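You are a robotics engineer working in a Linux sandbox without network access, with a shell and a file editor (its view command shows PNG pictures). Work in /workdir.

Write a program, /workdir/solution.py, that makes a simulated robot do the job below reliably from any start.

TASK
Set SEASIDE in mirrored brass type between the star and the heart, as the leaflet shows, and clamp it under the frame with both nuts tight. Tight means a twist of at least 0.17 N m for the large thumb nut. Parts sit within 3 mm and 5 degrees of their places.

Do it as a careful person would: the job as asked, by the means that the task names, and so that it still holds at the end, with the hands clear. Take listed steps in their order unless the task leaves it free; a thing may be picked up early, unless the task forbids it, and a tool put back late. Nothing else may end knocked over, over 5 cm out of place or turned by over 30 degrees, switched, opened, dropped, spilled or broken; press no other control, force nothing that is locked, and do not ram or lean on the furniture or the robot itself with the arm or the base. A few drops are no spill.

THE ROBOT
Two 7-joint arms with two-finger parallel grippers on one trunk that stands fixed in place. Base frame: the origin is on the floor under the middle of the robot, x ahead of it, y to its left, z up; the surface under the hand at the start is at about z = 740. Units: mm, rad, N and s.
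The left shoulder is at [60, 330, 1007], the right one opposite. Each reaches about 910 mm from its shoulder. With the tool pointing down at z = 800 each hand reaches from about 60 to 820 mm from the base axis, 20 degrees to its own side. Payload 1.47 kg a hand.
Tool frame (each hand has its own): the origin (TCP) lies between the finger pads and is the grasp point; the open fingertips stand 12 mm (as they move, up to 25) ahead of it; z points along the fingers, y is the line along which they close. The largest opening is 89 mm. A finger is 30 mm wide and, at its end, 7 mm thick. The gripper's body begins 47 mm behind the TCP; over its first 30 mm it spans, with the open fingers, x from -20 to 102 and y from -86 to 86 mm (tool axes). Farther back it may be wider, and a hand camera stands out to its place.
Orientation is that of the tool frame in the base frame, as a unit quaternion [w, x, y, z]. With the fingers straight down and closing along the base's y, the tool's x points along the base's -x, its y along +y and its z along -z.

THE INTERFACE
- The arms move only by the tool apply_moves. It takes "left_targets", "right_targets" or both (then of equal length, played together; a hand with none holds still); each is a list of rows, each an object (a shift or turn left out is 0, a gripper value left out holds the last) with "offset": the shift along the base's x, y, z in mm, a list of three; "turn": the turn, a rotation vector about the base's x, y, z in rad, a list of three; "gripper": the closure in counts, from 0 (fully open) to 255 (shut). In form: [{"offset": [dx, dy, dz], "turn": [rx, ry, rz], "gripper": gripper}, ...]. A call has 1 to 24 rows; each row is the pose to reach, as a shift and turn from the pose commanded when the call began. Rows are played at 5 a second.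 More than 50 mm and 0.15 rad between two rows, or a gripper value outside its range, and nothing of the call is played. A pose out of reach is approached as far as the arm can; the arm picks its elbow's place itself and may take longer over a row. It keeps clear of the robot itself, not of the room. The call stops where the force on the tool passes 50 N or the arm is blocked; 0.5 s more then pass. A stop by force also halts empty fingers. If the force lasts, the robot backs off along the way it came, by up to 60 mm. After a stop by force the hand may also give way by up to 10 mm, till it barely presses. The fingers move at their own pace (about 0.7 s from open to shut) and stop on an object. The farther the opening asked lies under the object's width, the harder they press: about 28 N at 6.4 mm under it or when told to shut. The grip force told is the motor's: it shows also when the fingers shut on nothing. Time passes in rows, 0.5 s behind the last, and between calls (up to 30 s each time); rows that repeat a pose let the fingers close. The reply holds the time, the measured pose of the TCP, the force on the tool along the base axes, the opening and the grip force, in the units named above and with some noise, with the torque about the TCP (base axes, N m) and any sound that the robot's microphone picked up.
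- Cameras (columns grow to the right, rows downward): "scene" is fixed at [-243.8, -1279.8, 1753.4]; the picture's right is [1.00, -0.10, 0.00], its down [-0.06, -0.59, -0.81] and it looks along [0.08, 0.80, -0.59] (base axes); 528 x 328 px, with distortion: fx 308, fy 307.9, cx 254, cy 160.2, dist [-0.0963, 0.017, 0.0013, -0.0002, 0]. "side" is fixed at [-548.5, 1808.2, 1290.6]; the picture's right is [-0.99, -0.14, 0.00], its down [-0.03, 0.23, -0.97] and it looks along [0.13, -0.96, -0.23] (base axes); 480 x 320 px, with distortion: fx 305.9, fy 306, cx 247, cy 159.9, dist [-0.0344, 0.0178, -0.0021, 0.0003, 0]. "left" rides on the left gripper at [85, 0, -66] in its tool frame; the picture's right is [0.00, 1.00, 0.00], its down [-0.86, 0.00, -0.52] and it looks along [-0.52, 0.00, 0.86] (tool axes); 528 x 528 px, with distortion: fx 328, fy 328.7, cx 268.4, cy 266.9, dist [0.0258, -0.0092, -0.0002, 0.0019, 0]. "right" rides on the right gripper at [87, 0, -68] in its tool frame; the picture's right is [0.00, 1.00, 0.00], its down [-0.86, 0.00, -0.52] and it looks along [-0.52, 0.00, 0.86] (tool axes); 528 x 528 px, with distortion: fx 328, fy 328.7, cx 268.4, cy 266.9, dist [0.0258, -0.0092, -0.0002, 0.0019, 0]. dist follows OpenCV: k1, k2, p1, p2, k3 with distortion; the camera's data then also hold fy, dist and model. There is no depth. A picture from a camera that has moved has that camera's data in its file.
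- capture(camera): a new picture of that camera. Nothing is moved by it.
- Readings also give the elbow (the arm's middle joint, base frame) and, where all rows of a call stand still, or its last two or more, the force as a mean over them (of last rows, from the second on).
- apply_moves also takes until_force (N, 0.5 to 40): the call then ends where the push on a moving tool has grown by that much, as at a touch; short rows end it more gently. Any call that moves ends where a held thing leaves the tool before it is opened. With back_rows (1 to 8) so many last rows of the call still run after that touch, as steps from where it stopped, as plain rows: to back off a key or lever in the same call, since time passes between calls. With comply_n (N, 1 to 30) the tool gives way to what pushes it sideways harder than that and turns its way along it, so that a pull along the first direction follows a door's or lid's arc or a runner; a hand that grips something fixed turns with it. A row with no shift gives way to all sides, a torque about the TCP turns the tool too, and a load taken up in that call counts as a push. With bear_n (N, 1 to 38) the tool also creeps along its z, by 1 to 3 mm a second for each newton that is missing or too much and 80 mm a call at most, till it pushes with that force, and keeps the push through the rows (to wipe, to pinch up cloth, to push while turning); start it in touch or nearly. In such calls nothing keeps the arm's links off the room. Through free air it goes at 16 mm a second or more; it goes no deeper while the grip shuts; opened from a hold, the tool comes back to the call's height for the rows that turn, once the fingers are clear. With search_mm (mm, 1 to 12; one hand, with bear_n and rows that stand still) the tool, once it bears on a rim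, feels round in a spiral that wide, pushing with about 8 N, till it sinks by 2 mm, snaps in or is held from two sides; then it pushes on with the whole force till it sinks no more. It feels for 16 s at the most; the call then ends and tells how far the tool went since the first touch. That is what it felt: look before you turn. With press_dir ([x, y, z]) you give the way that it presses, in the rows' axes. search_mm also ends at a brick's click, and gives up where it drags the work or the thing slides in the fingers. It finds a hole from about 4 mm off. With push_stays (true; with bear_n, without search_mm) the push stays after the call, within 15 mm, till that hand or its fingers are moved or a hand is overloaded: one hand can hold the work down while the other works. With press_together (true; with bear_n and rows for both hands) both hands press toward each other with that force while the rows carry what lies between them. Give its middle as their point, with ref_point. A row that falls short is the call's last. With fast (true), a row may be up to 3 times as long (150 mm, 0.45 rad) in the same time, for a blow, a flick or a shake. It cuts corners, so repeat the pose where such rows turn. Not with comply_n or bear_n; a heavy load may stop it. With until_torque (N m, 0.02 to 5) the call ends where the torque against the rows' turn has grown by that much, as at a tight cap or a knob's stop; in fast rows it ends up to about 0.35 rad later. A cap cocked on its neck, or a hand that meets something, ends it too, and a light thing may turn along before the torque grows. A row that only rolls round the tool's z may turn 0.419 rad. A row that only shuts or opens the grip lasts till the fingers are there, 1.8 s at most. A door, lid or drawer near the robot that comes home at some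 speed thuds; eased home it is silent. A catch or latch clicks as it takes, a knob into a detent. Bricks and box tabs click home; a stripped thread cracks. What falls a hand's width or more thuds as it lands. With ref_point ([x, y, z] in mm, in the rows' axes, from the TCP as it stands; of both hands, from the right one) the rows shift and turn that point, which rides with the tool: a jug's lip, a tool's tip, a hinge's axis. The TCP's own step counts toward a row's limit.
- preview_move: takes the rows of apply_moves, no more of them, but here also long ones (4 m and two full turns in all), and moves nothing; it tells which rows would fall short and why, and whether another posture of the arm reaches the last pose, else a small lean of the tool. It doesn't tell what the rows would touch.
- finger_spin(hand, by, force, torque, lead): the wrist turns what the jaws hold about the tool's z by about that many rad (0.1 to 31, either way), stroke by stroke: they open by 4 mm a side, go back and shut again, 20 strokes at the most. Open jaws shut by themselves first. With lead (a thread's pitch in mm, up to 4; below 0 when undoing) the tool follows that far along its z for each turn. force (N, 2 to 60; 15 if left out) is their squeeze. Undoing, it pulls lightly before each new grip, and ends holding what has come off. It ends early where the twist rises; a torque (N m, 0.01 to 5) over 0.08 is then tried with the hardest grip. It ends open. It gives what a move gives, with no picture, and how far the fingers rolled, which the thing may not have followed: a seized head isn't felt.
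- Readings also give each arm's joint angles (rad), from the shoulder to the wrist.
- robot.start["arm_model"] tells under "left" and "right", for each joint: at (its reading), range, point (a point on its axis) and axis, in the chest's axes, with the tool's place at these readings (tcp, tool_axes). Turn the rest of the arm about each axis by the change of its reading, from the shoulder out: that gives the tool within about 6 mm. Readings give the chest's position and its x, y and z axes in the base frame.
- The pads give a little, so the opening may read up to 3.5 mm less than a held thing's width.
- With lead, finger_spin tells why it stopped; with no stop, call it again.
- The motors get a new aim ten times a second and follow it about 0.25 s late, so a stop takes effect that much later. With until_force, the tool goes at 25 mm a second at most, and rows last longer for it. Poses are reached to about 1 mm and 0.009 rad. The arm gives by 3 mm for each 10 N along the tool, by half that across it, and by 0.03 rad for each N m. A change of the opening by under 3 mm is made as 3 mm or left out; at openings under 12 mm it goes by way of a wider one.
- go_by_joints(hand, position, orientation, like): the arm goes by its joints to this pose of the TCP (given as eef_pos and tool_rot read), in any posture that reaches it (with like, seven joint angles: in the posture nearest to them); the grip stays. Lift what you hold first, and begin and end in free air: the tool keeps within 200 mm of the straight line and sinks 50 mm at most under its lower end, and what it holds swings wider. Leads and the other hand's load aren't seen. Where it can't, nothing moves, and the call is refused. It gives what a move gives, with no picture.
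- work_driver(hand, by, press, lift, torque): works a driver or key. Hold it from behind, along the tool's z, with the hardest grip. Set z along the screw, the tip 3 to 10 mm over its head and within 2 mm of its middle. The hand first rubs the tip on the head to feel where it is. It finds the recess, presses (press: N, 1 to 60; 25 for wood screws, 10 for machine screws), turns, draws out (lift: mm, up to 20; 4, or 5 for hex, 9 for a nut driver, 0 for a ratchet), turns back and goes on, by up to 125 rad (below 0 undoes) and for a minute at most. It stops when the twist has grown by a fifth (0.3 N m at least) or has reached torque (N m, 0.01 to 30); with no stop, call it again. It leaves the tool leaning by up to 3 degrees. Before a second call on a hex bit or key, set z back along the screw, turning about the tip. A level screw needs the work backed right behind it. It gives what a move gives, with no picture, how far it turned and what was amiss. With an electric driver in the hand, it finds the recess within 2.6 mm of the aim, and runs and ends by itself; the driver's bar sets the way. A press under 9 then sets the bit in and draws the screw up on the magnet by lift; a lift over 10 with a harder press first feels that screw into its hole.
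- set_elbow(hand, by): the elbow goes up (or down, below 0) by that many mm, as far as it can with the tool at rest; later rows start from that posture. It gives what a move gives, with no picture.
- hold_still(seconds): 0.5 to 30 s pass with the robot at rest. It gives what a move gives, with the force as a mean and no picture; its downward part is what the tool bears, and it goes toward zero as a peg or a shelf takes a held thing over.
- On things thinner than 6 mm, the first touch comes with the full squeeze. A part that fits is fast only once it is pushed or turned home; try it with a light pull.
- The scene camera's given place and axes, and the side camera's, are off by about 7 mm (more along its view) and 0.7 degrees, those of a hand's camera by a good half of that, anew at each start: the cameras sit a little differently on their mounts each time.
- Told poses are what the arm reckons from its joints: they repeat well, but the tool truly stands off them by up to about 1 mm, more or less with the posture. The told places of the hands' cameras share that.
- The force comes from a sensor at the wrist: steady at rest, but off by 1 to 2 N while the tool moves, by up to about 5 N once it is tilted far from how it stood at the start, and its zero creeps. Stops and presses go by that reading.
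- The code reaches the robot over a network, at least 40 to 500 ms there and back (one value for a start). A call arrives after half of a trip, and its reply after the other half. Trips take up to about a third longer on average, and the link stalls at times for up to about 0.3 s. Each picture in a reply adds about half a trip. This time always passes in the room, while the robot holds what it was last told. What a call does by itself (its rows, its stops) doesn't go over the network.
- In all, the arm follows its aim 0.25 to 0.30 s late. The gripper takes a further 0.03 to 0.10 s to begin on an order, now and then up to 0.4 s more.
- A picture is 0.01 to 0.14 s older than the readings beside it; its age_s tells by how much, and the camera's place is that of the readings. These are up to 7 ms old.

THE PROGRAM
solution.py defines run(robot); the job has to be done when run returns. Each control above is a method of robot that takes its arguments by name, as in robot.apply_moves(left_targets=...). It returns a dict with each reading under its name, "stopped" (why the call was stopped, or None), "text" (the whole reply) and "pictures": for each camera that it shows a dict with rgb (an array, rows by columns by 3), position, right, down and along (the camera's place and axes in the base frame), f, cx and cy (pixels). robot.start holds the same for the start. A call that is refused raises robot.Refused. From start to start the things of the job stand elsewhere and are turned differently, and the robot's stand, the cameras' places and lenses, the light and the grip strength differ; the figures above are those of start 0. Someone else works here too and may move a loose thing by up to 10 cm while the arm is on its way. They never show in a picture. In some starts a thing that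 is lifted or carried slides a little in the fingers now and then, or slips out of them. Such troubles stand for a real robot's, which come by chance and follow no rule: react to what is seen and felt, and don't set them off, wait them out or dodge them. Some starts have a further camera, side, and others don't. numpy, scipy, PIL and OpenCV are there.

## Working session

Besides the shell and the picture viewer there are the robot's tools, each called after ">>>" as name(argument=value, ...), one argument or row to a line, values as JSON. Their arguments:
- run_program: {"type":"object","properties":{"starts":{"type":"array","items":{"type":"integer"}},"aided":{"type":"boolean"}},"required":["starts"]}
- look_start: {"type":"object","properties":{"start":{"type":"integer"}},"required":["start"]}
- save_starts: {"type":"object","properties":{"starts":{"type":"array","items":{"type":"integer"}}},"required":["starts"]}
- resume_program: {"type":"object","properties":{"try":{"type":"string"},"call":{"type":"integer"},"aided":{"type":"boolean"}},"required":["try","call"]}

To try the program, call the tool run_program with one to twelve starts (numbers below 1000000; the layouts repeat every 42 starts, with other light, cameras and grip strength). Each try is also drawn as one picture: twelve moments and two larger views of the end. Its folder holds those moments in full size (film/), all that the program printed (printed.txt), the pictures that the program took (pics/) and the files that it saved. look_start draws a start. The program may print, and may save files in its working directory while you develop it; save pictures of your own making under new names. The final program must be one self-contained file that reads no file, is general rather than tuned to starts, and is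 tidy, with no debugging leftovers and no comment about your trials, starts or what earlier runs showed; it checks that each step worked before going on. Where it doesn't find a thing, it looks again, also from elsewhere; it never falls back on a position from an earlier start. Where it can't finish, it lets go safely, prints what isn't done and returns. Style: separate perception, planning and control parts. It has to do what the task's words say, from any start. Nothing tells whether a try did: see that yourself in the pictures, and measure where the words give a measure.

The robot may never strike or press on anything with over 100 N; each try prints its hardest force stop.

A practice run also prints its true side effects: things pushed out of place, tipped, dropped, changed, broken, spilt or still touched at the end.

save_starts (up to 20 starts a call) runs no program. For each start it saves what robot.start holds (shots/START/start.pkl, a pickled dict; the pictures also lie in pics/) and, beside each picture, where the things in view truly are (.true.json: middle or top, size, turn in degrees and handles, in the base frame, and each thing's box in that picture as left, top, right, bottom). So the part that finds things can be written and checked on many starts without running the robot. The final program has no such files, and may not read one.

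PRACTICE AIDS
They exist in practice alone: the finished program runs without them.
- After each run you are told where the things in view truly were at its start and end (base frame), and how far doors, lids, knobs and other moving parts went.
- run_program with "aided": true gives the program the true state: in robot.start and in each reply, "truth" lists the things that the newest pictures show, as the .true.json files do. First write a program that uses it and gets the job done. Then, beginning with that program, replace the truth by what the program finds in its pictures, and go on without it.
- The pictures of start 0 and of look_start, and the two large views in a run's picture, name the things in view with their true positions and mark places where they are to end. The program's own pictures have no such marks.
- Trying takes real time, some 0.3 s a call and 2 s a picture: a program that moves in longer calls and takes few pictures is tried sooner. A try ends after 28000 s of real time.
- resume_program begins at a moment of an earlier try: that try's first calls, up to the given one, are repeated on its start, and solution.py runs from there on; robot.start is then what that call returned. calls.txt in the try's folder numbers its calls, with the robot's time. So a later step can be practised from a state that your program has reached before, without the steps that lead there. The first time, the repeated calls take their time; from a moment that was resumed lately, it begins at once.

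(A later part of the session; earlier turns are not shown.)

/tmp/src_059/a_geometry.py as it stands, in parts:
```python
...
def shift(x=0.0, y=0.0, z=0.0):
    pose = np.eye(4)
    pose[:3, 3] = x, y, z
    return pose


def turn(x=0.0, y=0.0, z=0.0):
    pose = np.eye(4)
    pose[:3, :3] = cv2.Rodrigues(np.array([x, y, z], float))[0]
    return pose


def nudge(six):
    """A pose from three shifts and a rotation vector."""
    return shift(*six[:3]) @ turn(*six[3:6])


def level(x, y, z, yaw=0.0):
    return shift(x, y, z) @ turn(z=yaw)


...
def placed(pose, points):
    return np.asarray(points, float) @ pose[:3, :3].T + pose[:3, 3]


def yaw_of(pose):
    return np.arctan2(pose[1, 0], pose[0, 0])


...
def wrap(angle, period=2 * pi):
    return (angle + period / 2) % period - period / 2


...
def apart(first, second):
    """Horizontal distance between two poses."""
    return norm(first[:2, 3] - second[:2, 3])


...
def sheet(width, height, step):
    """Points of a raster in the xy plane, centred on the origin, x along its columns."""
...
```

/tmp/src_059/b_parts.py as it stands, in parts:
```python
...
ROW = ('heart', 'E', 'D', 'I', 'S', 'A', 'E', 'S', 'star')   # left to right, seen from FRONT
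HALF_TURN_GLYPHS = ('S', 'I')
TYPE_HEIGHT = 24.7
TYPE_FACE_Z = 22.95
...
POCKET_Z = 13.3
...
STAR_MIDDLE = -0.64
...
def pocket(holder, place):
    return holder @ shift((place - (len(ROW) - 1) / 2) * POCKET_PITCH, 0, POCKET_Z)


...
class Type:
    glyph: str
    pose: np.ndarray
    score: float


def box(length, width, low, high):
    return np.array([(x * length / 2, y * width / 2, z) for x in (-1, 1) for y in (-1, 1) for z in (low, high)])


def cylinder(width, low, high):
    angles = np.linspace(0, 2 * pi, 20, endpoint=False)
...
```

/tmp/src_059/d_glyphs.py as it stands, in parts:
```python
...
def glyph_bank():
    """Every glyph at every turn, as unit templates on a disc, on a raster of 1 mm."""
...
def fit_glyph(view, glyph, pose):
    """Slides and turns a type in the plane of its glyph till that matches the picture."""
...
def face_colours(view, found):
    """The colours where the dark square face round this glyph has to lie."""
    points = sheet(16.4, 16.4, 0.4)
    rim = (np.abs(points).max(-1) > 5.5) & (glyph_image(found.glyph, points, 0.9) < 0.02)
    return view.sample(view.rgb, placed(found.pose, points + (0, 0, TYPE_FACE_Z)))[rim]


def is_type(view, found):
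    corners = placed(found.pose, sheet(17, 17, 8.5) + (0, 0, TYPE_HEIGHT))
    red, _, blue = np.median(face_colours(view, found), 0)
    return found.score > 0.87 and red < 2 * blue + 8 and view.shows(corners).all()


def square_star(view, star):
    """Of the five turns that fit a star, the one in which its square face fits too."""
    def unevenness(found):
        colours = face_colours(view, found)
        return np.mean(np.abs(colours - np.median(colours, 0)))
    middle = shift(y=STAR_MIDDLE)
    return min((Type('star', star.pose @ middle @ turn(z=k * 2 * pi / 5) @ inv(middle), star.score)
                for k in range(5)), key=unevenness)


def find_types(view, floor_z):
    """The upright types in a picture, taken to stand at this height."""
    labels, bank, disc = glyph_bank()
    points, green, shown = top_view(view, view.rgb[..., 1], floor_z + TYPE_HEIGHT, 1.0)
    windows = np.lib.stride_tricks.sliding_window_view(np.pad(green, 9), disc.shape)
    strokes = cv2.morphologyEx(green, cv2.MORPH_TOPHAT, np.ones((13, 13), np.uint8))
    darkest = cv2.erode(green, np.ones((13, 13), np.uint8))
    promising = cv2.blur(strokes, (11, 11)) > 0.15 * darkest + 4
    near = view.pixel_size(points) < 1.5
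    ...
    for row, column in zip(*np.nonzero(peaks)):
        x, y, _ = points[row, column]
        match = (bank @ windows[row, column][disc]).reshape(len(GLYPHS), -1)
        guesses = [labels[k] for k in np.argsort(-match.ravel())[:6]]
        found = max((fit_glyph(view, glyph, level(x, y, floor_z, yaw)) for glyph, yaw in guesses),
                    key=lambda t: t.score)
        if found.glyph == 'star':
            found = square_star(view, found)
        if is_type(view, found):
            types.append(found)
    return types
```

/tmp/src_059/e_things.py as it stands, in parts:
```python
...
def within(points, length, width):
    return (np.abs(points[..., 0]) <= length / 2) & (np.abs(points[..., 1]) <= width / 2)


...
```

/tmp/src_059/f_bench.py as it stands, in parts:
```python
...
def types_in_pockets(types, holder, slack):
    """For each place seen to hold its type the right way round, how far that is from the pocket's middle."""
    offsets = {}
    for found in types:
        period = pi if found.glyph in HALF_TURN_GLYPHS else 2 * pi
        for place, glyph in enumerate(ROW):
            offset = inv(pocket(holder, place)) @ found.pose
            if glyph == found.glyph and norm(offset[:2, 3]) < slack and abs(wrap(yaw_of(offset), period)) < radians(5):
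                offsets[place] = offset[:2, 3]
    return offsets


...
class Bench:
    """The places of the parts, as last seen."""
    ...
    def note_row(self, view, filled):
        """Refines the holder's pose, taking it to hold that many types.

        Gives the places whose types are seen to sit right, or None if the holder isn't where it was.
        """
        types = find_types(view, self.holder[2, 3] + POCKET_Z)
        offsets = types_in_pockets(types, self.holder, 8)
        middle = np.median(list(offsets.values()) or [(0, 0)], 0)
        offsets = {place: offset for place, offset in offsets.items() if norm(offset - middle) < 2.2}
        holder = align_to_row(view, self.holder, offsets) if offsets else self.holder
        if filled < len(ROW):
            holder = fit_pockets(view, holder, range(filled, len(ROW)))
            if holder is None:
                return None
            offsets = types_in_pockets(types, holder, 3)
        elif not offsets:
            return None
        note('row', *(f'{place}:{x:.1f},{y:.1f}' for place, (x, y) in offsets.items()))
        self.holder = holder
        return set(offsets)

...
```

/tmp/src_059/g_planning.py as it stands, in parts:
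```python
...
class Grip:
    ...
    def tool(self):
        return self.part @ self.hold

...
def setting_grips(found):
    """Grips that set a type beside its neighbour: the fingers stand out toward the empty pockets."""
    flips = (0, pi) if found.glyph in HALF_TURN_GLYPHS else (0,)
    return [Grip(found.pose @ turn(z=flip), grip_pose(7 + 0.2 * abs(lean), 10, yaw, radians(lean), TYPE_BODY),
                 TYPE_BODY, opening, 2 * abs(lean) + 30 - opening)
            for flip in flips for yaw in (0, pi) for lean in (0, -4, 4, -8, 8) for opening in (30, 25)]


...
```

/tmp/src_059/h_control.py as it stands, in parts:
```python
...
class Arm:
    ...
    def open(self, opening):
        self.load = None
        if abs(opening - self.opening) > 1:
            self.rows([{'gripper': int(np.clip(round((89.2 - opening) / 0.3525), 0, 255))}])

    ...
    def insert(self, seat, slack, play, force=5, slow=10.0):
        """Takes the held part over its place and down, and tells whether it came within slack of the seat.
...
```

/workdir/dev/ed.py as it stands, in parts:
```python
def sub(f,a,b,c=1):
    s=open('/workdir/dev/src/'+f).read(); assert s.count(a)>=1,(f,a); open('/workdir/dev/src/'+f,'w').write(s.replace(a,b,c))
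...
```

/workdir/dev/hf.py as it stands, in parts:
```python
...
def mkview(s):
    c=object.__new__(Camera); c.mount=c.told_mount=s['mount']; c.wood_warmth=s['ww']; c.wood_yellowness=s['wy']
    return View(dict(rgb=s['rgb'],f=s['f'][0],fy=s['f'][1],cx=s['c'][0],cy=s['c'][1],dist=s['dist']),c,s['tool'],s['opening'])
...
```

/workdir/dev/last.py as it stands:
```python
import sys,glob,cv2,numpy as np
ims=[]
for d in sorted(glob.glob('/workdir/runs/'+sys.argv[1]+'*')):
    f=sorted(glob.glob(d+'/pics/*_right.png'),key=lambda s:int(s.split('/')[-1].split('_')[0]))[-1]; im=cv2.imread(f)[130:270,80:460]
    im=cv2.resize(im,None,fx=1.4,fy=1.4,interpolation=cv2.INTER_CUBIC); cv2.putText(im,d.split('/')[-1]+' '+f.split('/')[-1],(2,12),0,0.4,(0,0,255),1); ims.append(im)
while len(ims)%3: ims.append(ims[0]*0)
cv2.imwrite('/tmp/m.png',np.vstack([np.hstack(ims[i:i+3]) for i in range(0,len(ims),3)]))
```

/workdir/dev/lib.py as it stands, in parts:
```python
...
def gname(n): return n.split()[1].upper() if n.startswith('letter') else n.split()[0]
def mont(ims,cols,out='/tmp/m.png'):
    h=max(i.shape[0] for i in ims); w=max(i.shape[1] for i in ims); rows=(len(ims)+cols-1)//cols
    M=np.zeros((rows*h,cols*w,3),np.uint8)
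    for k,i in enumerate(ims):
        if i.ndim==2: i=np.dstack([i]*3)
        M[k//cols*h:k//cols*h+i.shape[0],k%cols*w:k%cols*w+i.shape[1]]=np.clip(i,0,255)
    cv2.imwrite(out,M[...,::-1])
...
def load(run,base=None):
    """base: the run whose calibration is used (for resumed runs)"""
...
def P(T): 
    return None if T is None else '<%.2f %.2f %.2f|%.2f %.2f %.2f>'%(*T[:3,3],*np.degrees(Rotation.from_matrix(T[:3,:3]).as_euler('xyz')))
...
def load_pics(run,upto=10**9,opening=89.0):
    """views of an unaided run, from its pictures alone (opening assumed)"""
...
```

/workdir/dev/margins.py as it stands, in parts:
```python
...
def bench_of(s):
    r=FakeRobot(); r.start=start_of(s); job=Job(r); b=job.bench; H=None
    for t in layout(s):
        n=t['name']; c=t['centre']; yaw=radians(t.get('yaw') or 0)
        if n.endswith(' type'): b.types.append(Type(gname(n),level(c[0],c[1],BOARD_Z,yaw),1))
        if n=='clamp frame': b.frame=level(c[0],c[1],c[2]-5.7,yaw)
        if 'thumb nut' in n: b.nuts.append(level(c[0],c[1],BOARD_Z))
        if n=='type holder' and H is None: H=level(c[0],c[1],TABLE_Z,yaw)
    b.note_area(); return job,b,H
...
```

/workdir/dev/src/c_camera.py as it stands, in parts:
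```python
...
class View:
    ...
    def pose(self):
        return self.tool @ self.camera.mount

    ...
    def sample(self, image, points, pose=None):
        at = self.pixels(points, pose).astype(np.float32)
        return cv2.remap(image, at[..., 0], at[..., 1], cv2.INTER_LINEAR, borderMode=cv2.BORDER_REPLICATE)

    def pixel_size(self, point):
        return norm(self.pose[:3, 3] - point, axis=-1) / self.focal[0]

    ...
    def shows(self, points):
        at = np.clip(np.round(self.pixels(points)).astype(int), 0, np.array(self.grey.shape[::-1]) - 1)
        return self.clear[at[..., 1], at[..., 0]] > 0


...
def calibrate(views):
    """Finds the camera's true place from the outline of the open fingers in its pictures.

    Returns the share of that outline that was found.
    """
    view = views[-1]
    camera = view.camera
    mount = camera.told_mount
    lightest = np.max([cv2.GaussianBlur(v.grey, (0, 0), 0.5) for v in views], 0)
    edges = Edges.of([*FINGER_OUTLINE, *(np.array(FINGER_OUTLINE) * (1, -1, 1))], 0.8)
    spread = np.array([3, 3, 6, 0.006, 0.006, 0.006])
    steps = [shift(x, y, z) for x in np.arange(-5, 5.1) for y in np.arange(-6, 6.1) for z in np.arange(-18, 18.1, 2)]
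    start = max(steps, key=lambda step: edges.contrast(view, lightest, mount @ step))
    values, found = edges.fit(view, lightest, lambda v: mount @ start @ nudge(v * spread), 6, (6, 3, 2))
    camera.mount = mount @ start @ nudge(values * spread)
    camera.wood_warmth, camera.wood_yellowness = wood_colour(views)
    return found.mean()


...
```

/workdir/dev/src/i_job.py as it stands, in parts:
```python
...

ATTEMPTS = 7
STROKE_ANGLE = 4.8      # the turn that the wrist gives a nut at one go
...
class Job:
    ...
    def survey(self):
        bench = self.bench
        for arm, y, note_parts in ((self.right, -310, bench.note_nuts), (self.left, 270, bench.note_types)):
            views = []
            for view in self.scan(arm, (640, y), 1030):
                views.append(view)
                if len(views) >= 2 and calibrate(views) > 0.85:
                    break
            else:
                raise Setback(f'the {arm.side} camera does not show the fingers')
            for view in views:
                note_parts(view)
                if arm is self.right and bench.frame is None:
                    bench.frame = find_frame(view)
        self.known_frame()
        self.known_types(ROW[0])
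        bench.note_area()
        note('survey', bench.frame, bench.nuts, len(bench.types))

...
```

View /tmp/m.png

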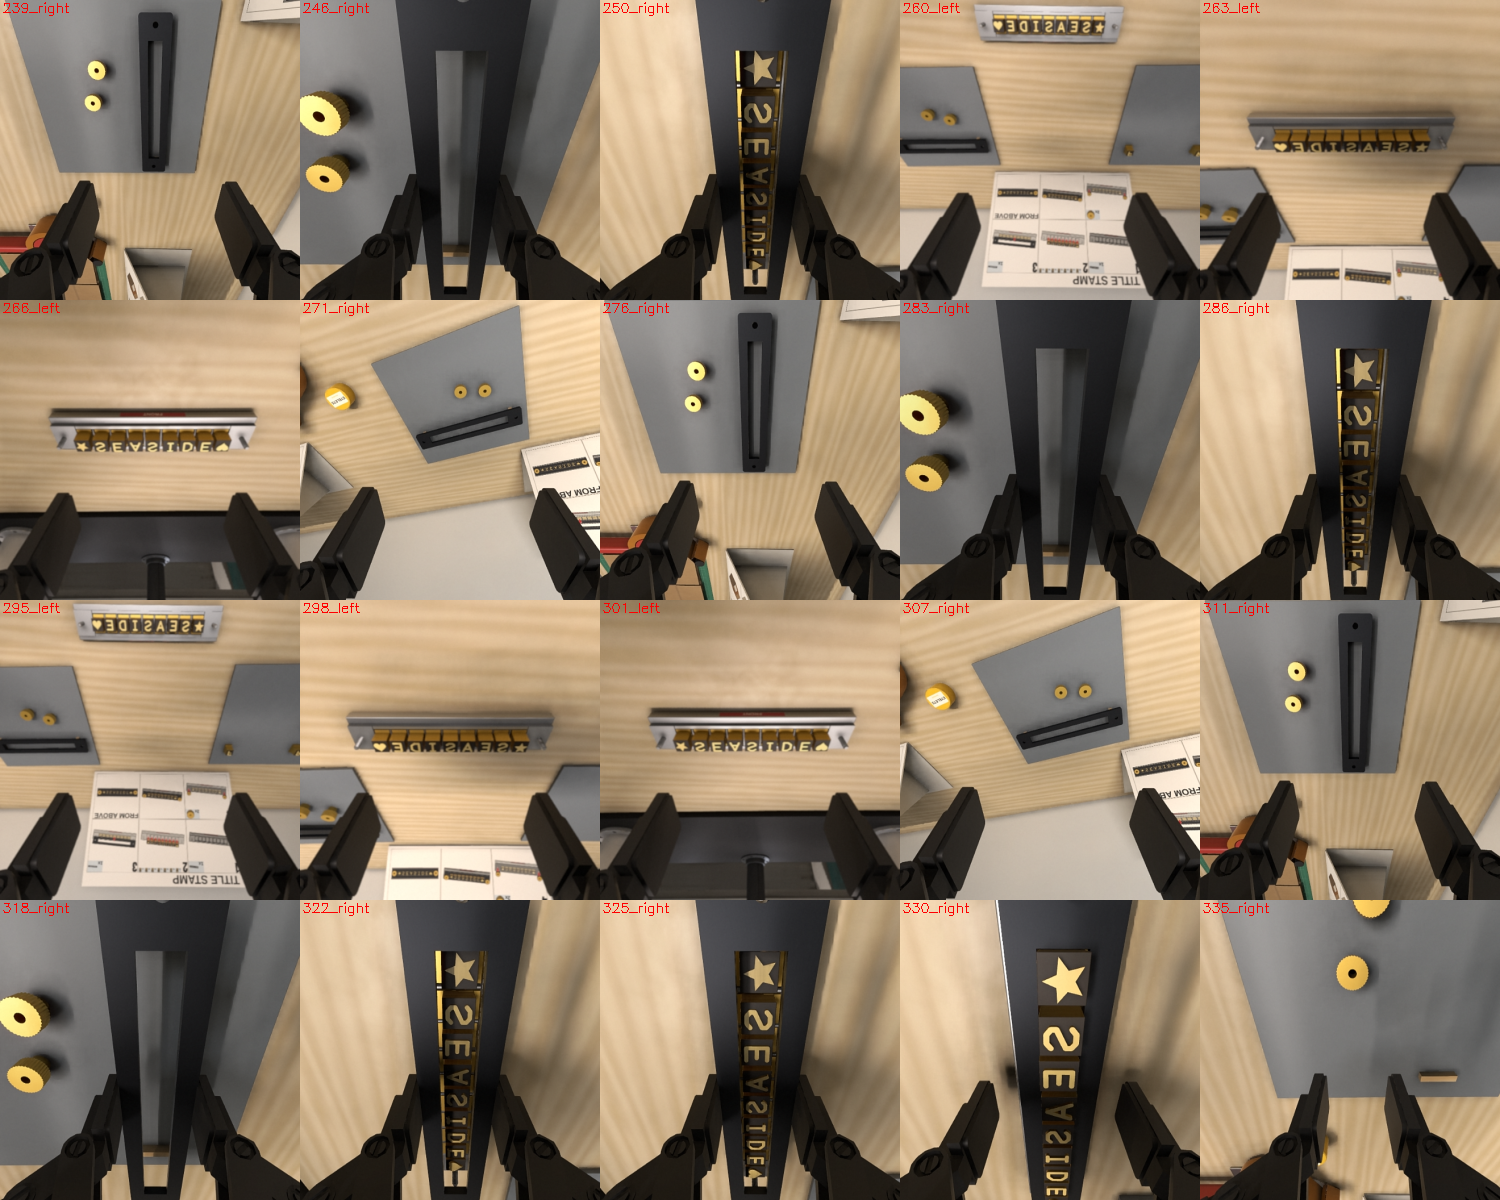

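```bash
cd /workdir/dev; cat > /tmp/b.py <<'EOF'
from lib import *
import lib
V=load_pics('061_start627',upto=331)
H=level(400.3,3.3,740,radians(89))
ims=[]
for n in (250,286,322,325):
    v=V[n]; v.opening=44.0; v.__dict__.pop('clear',None)
    print(n,'found',[(t.glyph,round(t.score,2)) for t in find_types(v,740+POCKET_Z)])
    labels,bank,disc=glyph_bank(); out=[]
    for p in range(8,2,-1):
        f=max((fit_glyph(v,ROW[p],pocket(H,p)@turn(z=a)) for a in (0,)),key=lambda t:t.score)
        r,g,b=np.median(face_colours(v,f),0)
        patch=v.sample(v.rgb[...,1],placed(shift(*f.pose[:3,3]),sheet(18,18,1.0)+(0,0,TYPE_HEIGHT)))[disc]; patch=patch-patch.mean()
        out.append('%s %.2f bank %.2f face %d %d %d vis %d'%(ROW[p],f.score,(bank@patch).max()/norm(patch),r,g,b,v.shows(placed(f.pose, sheet(17, 17, 8.5) + (0, 0, TYPE_HEIGHT))).all()))
    print('   ',' | '.join(out))
    ims.append(cv2.resize(v.rgb[70:370,210:350],None,fx=2.5,fy=2.5,interpolation=cv2.INTER_CUBIC)*1.4)
mont(ims,4)
EOF
./py /tmp/b.py
```

```text
250 found [('star', (0.91))]
    star 0.91 bank 0.79 face 51 48 46 vis 1 | S 0.82 bank 0.73 face 55 50 46 vis 1 | E 0.86 bank 0.79 face 35 31 27 vis 1 | A 0.84 bank 0.75 face 9 7 5 vis 1 | S 0.71 bank 0.61 face 26 22 20 vis 1 | I 0.68 bank 0.73 face 40 35 30 vis 1
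286 found [('star', (0.92))]
    star 0.92 bank 0.81 face 30 27 26 vis 1 | S 0.83 bank 0.73 face 53 48 44 vis 1 | E 0.86 bank 0.79 face 33 29 25 vis 1 | A 0.83 bank 0.69 face 7 6 4 vis 1 | S 0.71 bank 0.61 face 24 20 18 vis 1 | I 0.66 bank 0.71 face 38 33 28 vis 1
322 found [('E', (0.89)), ('star', (0.93))]
    star 0.93 bank 0.81 face 30 27 26 vis 1 | S 0.85 bank 0.75 face 53 48 44 vis 1 | E 0.89 bank 0.84 face 34 29 26 vis 1 | A 0.87 bank 0.75 face 10 8 5 vis 1 | S 0.73 bank 0.64 face 24 21 18 vis 1 | I 0.69 bank 0.74 face 39 34 29 vis 1
325 found [('D', (0.9)), ('S', (0.87)), ('A', (0.92)), ('E', (0.9)), ('S', (0.89)), ('star', (0.96))]
    star 0.96 bank 0.91 face 44 41 39 vis 1 | S 0.89 bank 0.85 face 53 48 45 vis 1 | E 0.90 bank 0.86 face 34 30 27 vis 1 | A 0.92 bank 0.85 face 13 11 9 vis 1 | S 0.87 bank 0.85 face 26 22 20 vis 1 | I 0.80 bank 0.82 face 42 37 32 vis 1
```

View /tmp/m.png

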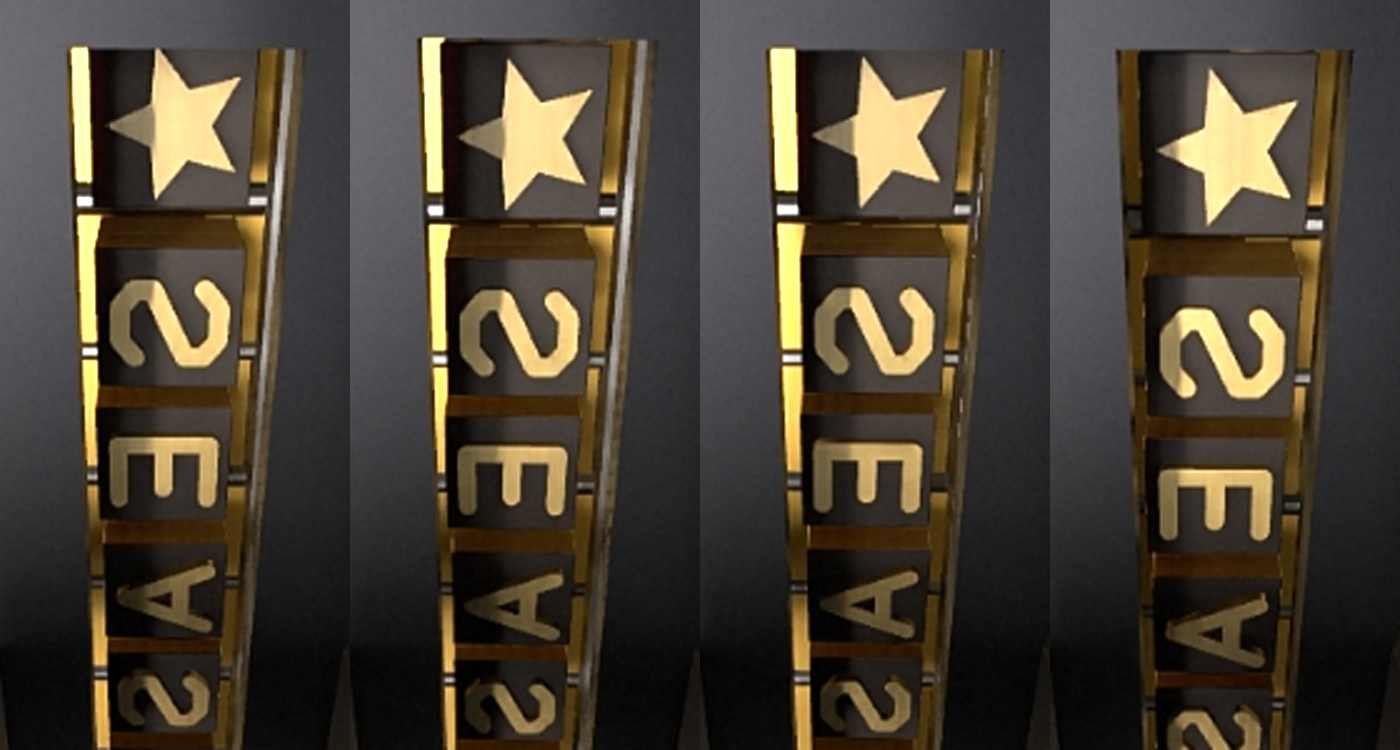

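```bash
cd /workdir/dev; cat > /tmp/e.py <<'EOF'
import sys; sys.path.insert(0,'/workdir/dev')
from ed import *
# calibration: wider search
sub('c_camera.py','''    steps = [shift(x, y, z) for x in np.arange(-5, 5.1) for y in np.arange(-6, 6.1) for z in np.arange(-18, 18.1, 2)]
''','''    steps = [shift(x, y, z) for x in range(-12, 13) for y in range(-12, 13) for z in range(-24, 25, 2)]
''')
sub('i_job.py','if len(views) >= 2 and calibrate(views) > 0.85:','if len(views) >= 2 and calibrate(views) > max(0.7, 0.96 - 0.04 * len(views)):')
sub('i_job.py','ATTEMPTS = 7','ATTEMPTS = 10')
# glyphs
sub('b_parts.py','''    pose: np.ndarray
    score: float
''','''    pose: np.ndarray
    score: float

    def lookalikes(self):
        """The type at each turn that leaves its glyph looking the same."""
        count = SYMMETRY.get(self.glyph, 1)
        middle = shift(y=STAR_MIDDLE if self.glyph == 'star' else 0)
        return [replace(self, pose=self.pose @ middle @ turn(z=k * 2 * pi / count) @ inv(middle)) for k in range(count)]
''')
sub('b_parts.py',"HALF_TURN_GLYPHS = ('S', 'I')\n","SYMMETRY = {'S': 2, 'I': 2, 'star': 5}      # in how many turns a glyph looks the same\n")
sub('g_planning.py',"(0, pi) if found.glyph in HALF_TURN_GLYPHS else (0,)","(0, pi) if SYMMETRY.get(found.glyph) == 2 else (0,)")
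sub('d_glyphs.py','''    middle = shift(y=STAR_MIDDLE)
    return min((Type('star', star.pose @ middle @ turn(z=k * 2 * pi / 5) @ inv(middle), star.score)
                for k in range(5)), key=unevenness)
''','''    return min(star.lookalikes(), key=unevenness)
''')
sub('d_glyphs.py','return found.score > 0.87 and red < 2','return red < 2')
sub('d_glyphs.py','def find_types(view, floor_z):','def find_types(view, floor_z, least_score=0.87):')
sub('d_glyphs.py','if is_type(view, found):','if found.score > least_score and is_type(view, found):')
sub('f_bench.py','''    for found in types:
        period = pi if found.glyph in HALF_TURN_GLYPHS else 2 * pi
        for place, glyph in enumerate(ROW):
            offset = inv(pocket(holder, place)) @ found.pose
            if glyph == found.glyph and norm(offset[:2, 3]) < slack and abs(wrap(yaw_of(offset), period)) < radians(5):
''','''    for found in (alike for t in types for alike in t.lookalikes()):
        for place, glyph in enumerate(ROW):
            offset = inv(pocket(holder, place)) @ found.pose
            if glyph == found.glyph and norm(offset[:2, 3]) < slack and abs(yaw_of(offset)) < radians(5):
''')
sub('f_bench.py','''        types = find_types(view, self.holder[2, 3] + POCKET_Z)
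''','''        types = find_types(view, self.holder[2, 3] + POCKET_Z, least_score=0.76)    # a shadow may fall across them
''')
EOF
python3 /tmp/e.py; grep -n "HALF_TURN" src/*; awk 'length>120{print FILENAME": "FNR}' src/*; ls -d /workdir/runs/*/log.pkl | wc -l; df -h /workdir | tail -1
cat > /tmp/b.py <<'EOF'
from hf import *
rng=np.random.default_rng(1); R=[]; t0=time.time()
for f in sorted(glob.glob('/tmp/sv_*.pkl'))[::2]:
    E=pickle.load(open(f,'rb'))
    for h in ('left','right'):
        es=[e for e in E if e['side']==h][:2]
        if len(es)<2: continue
        vs=[mkview(e) for e in es]; c=vs[-1].camera; true=c.mount.copy()
        err=np.r_[rng.uniform(-10,10,2),rng.uniform(-20,20),np.zeros(3)]
        c.told_mount=true@nudge(err)
        s=calibrate(vs); d=inv(true)@c.mount
        R.append([s,*d[:3,3],*np.degrees(Rotation.from_matrix(d[:3,:3]).as_rotvec())])
R=np.array(R); print(len(R),(time.time()-t0)/len(R)); print('share',np.sort(R[:,0])[:12]); print('std',R[:,1:].std(0),'max',abs(R[:,1:]).max(0))
V=load_pics('061_start625',upto=20); vs=[v for v in V.values() if v.side=='left']; print(calibrate(vs))
EOF
./py /tmp/b.py
```

```text
src/i_job.py: 518
147
/dev/vda        252G   16G   66G  20% /
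88 1.120803637938066
share [0.87 0.94 0.96 0.97 0.97 0.98 0.98 0.98 0.99 0.99 0.99 0.99]
std [0.15 0.13 0.06 0.08 0.06 0.02] max [0.45 0.32 0.16 0.21 0.18 0.08]
0.9946236559139785
```

```bash
cd /workdir/dev; cat > /tmp/b.py <<'EOF'
from lib import *
R=[]; wrong=[]; few=[]
for d in sorted(glob.glob('/workdir/runs/058*'))[:10]:
    run=os.path.basename(d); V=load(run)
    last=list(V.values())[-1]
    hold=[t for v in V.values() for t in v.truth or [] if t['name']=='type holder'][-1]
    H=level(*hold['centre'][:2],740,radians(hold['yaw']))
    for v in V.values():
        T=[t for t in v.truth or [] if t['name'].endswith(' type') and abs(t['centre'][2]-766)<1.5]
        if not T or v.tool[2,3]>960 or apart(v.tool,H)>220: continue
        if v.side=='left' and v.n%3: continue
        found=find_types(v,740+POCKET_Z,0.76)
        kind=(v.tags[0][0] if v.tags else '-')+v.side[0]
        best=[]
        for f in found:
            if not within(placed(inv(H),f.pose[:3,3]),200,16): continue
            t=min(T,key=lambda t:norm(np.array(t['centre'][:2])-f.pose[:2,3])); e=placed(inv(H),f.pose[:3,3])-placed(inv(H),t['centre'])
            if norm(e[:2])>8: 
                if f.score<0.87: wrong.append((run[9:],v.n,f.glyph,round(f.score,2),'unlisted'))
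                continue
            if gname(t['name'])!=f.glyph: wrong.append((run[9:],v.n,f.glyph,gname(t['name']),round(f.score,2))); continue
            R.append((f.score,e[0],e[1],v.pixel_size(f.pose[:3,3]))); best.append(f.score)
        few.append((kind,max(best,default=0),len(best)))
R=np.array(R)
for lo,hi in ((.76,.82),(.82,.87),(.87,.92),(.92,1)):
    m=(R[:,0]>lo)&(R[:,0]<=hi); print(lo,hi,m.sum(),'mean',R[m,1:].mean(0),'std',R[m,1:3].std(0),'max',abs(R[m,1:3]).max(0))
print(len(wrong),str(wrong[:25]).replace('np.float64',''))
for k in sorted({f[0] for f in few}): print(k,np.sort([f[1] for f in few if f[0]==k])[:6])
V=load_pics('061_start627',upto=331); H=level(400.3,3.3,740,radians(89))
for n in (250,286,322,325):
    v=V[n]; v.opening=44.0; v.__dict__.pop('clear',None); b=Bench(); b.holder=H; print(n,b.note_row(v,9),P(b.holder))
EOF
./py /tmp/b.py
```

```text
0.76 0.82 13 mean [-0.45  0.06  0.56] std [0.78 0.37] max [2.07 0.83]
0.82 0.87 22 mean [-0.17 -0.19  0.53] std [0.59 0.41] max [2.19 0.82]
0.87 0.92 45 mean [-0.27 -0.07  0.52] std [0.61 0.4 ] max [1.66 1.02]
0.92 1 728 mean [-0.2   0.04  0.59] std [0.58 0.43] max [2.58 1.53]
23 [('425', 313, 'F', 'E', (0.89)), ('425', 313, 'F', 'E', (0.89)), ('425', 316, 'F', 'E', (0.92)), ('449', 72, 'heart', (0.82), 'unlisted'), ('449', 72, 'heart', (0.77), 'unlisted'), ('449', 198, 'heart', (0.82), 'unlisted'), ('449', 198, 'heart', (0.79), 'unlisted'), ('449', 295, 'F', 'E', (0.9)), ('477', 66, 'heart', (0.82), 'unlisted'), ('477', 247, 'T', 'I', (0.84)), ('477', 247, 'F', 'E', (0.92)), ('479', 303, 'T', 'I', (0.85)), ('481', 251, 'F', 'E', (0.9)), ('481', 254, 'F', 'E', (0.93)), ('499', 224, 'F', 'E', (0.87)), ('499', 227, 'F', 'E', (0.92)), ('519', 87, 'heart', (0.76), 'unlisted'), ('519', 138, 'heart', (0.76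), 'unlisted'), ('519', 255, 'F', 'E', (0.92)), ('541', 228, 'F', 'E', (0.94)), ('541', 231, 'F', 'E', (0.93)), ('548', 69, 'heart', (0.84), 'unlisted'), ('548', 216, 'T', 'I', (0.77))]
-l [0.   0.   0.91 0.97 0.97 0.97]
-r [0. 0. 0. 0. 0. 0.]
inframer [0.94 0.94 0.96 0.96 0.97 0.97]
inhandl [0.96 0.96 0.97 0.97 0.97 0.97]
seatr [0.96 0.97 0.97 0.98 0.98 0.98]
studr [0.96 0.96 0.96 0.96 0.96 0.96]
250 {8, 5, 6, 7} <400.60 3.77 740.00|0.00 0.00 89.00>
286 {8, 5, 6, 7} <400.95 3.79 740.00|0.00 0.00 89.00>
322 {8, 5, 6, 7} <400.86 3.80 740.00|0.00 0.00 89.00>
325 {1, 2, 4, 5, 6, 7, 8} <400.88 3.90 740.00|0.00 0.00 89.15>
```

```bash
cd /workdir && ls runs | tail -15 && diff -r /tmp/src_059 dev/src; python3 dev/last.py 061
```

```text
060_start621
060_start622
060_start623
061_start624
061_start625
061_start626
061_start627
061_start628
061_start629
061_start630
061_start631
061_start632
061_start633
061_start634
061_start635
diff -r /tmp/src_059/b_parts.py dev/src/b_parts.py
12c12
< HALF_TURN_GLYPHS = ('S', 'I')
---
> SYMMETRY = {'S': 2, 'I': 2, 'star': 5}      # in how many turns a glyph looks the same
75a76,81
> 
>     def lookalikes(self):
>         """The type at each turn that leaves its glyph looking the same."""
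>         count = SYMMETRY.get(self.glyph, 1)
>         middle = shift(y=STAR_MIDDLE if self.glyph == 'star' else 0)
>         return [replace(self, pose=self.pose @ middle @ turn(z=k * 2 * pi / count) @ inv(middle)) for k in range(count)]
diff -r /tmp/src_059/c_camera.py dev/src/c_camera.py
183c183
<     steps = [shift(x, y, z) for x in np.arange(-5, 5.1) for y in np.arange(-6, 6.1) for z in np.arange(-18, 18.1, 2)]
---
>     steps = [shift(x, y, z) for x in range(-12, 13) for y in range(-12, 13) for z in range(-24, 25, 2)]
diff -r /tmp/src_059/d_glyphs.py dev/src/d_glyphs.py
71c71
<     return found.score > 0.87 and red < 2 * blue + 8 and view.shows(corners).all()
---
>     return red < 2 * blue + 8 and view.shows(corners).all()
79,81c79
<     middle = shift(y=STAR_MIDDLE)
<     return min((Type('star', star.pose @ middle @ turn(z=k * 2 * pi / 5) @ inv(middle), star.score)
<                 for k in range(5)), key=unevenness)
---
>     return min(star.lookalikes(), key=unevenness)
84c82
< def find_types(view, floor_z):
---
> def find_types(view, floor_z, least_score=0.87):
111c109
<         if is_type(view, found):
---
>         if found.score > least_score and is_type(view, found):
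diff -r /tmp/src_059/f_bench.py dev/src/f_bench.py
10,11c10
<     for found in types:
<         period = pi if found.glyph in HALF_TURN_GLYPHS else 2 * pi
---
>     for found in (alike for t in types for alike in t.lookalikes()):
14c13
<             if glyph == found.glyph and norm(offset[:2, 3]) < slack and abs(wrap(yaw_of(offset), period)) < radians(5):
---
>             if glyph == found.glyph and norm(offset[:2, 3]) < slack and abs(yaw_of(offset)) < radians(5):
93c92
<         types = find_types(view, self.holder[2, 3] + POCKET_Z)
---
>         types = find_types(view, self.holder[2, 3] + POCKET_Z, least_score=0.76)    # a shadow may fall across them
diff -r /tmp/src_059/g_planning.py dev/src/g_planning.py
186c186
<     flips = (0, pi) if found.glyph in HALF_TURN_GLYPHS else (0,)
---
>     flips = (0, pi) if SYMMETRY.get(found.glyph) == 2 else (0,)
diff -r /tmp/src_059/i_job.py dev/src/i_job.py
7c7
< ATTEMPTS = 7
---
> ATTEMPTS = 10
73c73
<                 if len(views) >= 2 and calibrate(views) > 0.85:
---
>                 if len(views) >= 2 and calibrate(views) > max(0.7, 0.96 - 0.04 * len(views)):
```

View /tmp/m.png

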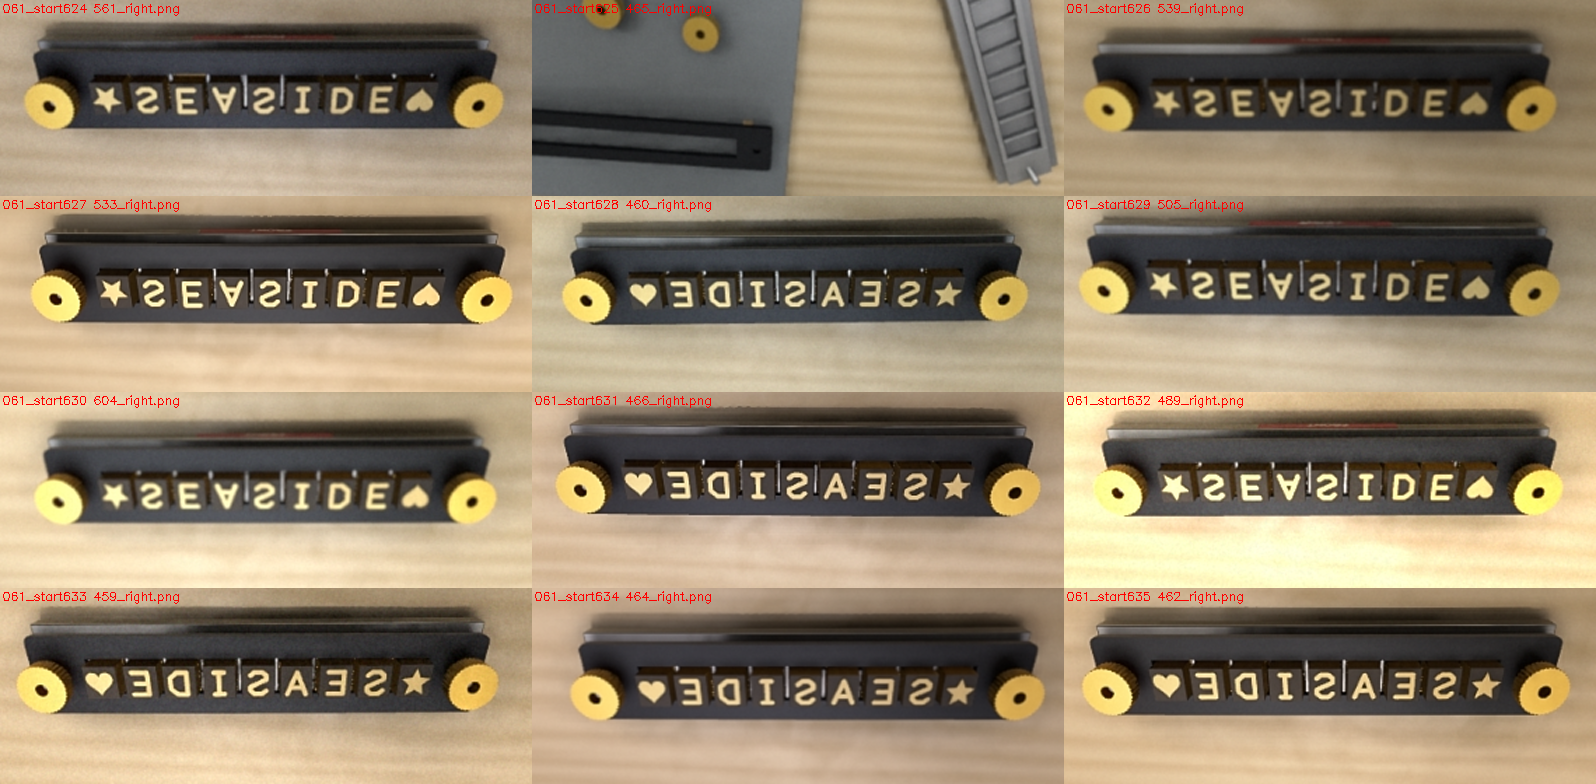

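```bash
cd /workdir/dev && cat src/f_bench.py
```

```text
# ======================================================================================
# Perception: what is known of the table
# ======================================================================================

def types_in_pockets(types, holder, slack):
    """For each place seen to hold its type the right way round, how far that is from the pocket's middle."""
    offsets = {}
    for found in (alike for t in types for alike in t.lookalikes()):
        for place, glyph in enumerate(ROW):
            offset = inv(pocket(holder, place)) @ found.pose
            if glyph == found.glyph and norm(offset[:2, 3]) < slack and abs(yaw_of(offset)) < radians(5):
                offsets[place] = offset[:2, 3]
    return offsets


def align_to_row(view, holder, offsets):
    """The holder's pose as its types tell it.  Those seen from straight above count most."""
    places = np.array(list(offsets))
    along, across = np.array(list(offsets.values())).T
    points = np.array([pocket(np.eye(4), place)[:3, 3] for place in places])
    sizes = view.pixel_size(placed(holder, points + (0, 0, TYPE_HEIGHT)))
    weights = (sizes.min() / sizes) ** 2
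    slope = 0.0
    if np.ptp(places) >= 4:
        slope = np.polyfit(points[:, 0], across, 1, w=weights)[0]
    return holder @ level(np.average(along, weights=weights ** 6),
                          np.average(across - slope * points[:, 0], weights=weights), 0, slope)


class Bench:
    """The places of the parts, as last seen."""

    def __init__(self):
        self.holder = None
        self.frame = None
        self.types = []     # the loose ones
        self.nuts = []
        self.filled = 0     # how many types are set
        self.framed = False
        self.screwed = set()    # the ends of the holder that have their nut
        self.failed_grips = []
        self.area = None    # least and greatest x and y of the part of the table that the job takes up
        self.gap = None     # the y of the gap between the board of the types and that of the frame

    def loose_parts(self):
        return [*self.nuts, *(t.pose for t in self.types)]

    def note_area(self):
        places = np.array([(WORK_X - 80, 0), *(pose[:2, 3] for pose in [self.frame, *self.loose_parts()])])
        self.area = places.min(0), places.max(0)
        self.gap = (np.mean([t.pose[1, 3] for t in self.types]) + self.frame[1, 3]) / 2

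    def in_area(self, point, margin):
        low, high = self.area
        return np.all((point[:2] > low - margin) & (point[:2] < high + margin))

    def on_holder(self, pose):
        return self.holder is not None and within(placed(inv(self.holder), pose[:3, 3]), *np.add(HOLDER_SIZE, 10))

    def by_holder(self, frame):
        """Whether the frame lies so near to the holder that it may rest on it."""
        corners = placed(inv(self.holder) @ frame, sheet(*FRAME_SIZE, 11))
        return within(corners, *np.add(HOLDER_SIZE, 16)).any()

    def is_loose(self, view, pose, height):
        """Whether a part, seen as if it stood at this pose, can't just as well stand on the holder."""
        raised = moved_to_floor(view, pose, height, TABLE_Z + NUT_SEAT_Z)
        return not self.on_holder(pose) and not self.on_holder(raised)

    @staticmethod
    def is_stale(view, pose, seen):
        """Whether this view shows a place well enough to replace what was known of it."""
        points = placed(pose, sheet(36, 36, 18) + (0, 0, TYPE_FACE_Z))
        plain = view.shows(points).all() and view.pixel_size(pose[:3, 3]) < 1.0
        return plain or any(apart(pose, other) < 15 for other in seen)

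    def note_types(self, view):
        seen = [t for t in standing_types(view) if self.is_loose(view, t.pose, TYPE_HEIGHT)]
        self.types = seen + [t for t in self.types if not self.is_stale(view, t.pose, [s.pose for s in seen])]

    def note_nuts(self, view):
        seen = [nut for nut in standing_nuts(view) if self.is_loose(view, nut, NUT_HEIGHT)]
        self.nuts = seen + [nut for nut in self.nuts if not self.is_stale(view, nut, seen)]

    def note_row(self, view, filled):
        """Refines the holder's pose, taking it to hold that many types.

        Gives the places whose types are seen to sit right, or None if the holder isn't where it was.
        """
        types = find_types(view, self.holder[2, 3] + POCKET_Z, least_score=0.76)    # a shadow may fall across them
        offsets = types_in_pockets(types, self.holder, 8)
        middle = np.median(list(offsets.values()) or [(0, 0)], 0)
        offsets = {place: offset for place, offset in offsets.items() if norm(offset - middle) < 2.2}
        holder = align_to_row(view, self.holder, offsets) if offsets else self.holder
        if filled < len(ROW):
            holder = fit_pockets(view, holder, range(filled, len(ROW)))
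            if holder is None:
                return None
            offsets = types_in_pockets(types, holder, 3)
        elif not offsets:
            return None
        note('row', *(f'{place}:{x:.1f},{y:.1f}' for place, (x, y) in offsets.items()))
        self.holder = holder
        return set(offsets)

    def forget(self, pose):
        self.types = [t for t in self.types if apart(t.pose, pose) > 1]
        self.nuts = [nut for nut in self.nuts if apart(nut, pose) > 1]

    def brass_parts(self):
        """Each as its pose and its shape."""
        return [*((t.pose, TYPE_SHAPE) for t in self.types),
                *((nut, NUT_SHAPE) for nut in self.nuts),
                *((pocket(self.holder, place), TYPE_SHAPE) for place in range(self.filled)),
                *((self.holder @ shift(end * STUD_X, 0, NUT_SEAT_Z + rise), NUT_SHAPE)
                  for end in self.screwed for rise in (0, THREAD_TURNS * THREAD_PITCH))]

    def strays(self, view):
        """The places of brass parts that neither stand free nor sit where they belong."""
        known = [placed(pose, piece) for pose, shape in self.brass_parts() for piece in shape.pieces]
        low, high = (find_strays(view, known, TABLE_Z + z) for z in (15, STUD_Z))
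        places = [p for p in high if self.on_holder(shift(*p))]
        places += [p for p in low if self.in_area(p, 100) and all(norm(p[:2] - q[:2]) > 35 for q in places)]
        note('strays', places)
        return places

    def obstacles(self):
        """Each as its pose and its length, width and height."""
        pieces = [(pose, piece) for pose, shape in self.brass_parts() for piece in shape.pieces]
        pieces += [(self.holder, box(*HOLDER_SIZE, 0, POCKET_Z)), (self.holder, box(*RIM_SIZE, 0, RIM_Z))]
        pieces += [(self.holder @ shift(end * STUD_X), cylinder(NUT_BORE, 0, STUD_Z)) for end in (-1, 1)]
        if self.framed:
            pieces.append((self.holder, box(*FRAME_SIZE, 0, NUT_SEAT_Z)))
        return [(pose, piece.max(0) * (2, 2, 1)) for pose, piece in pieces]
```

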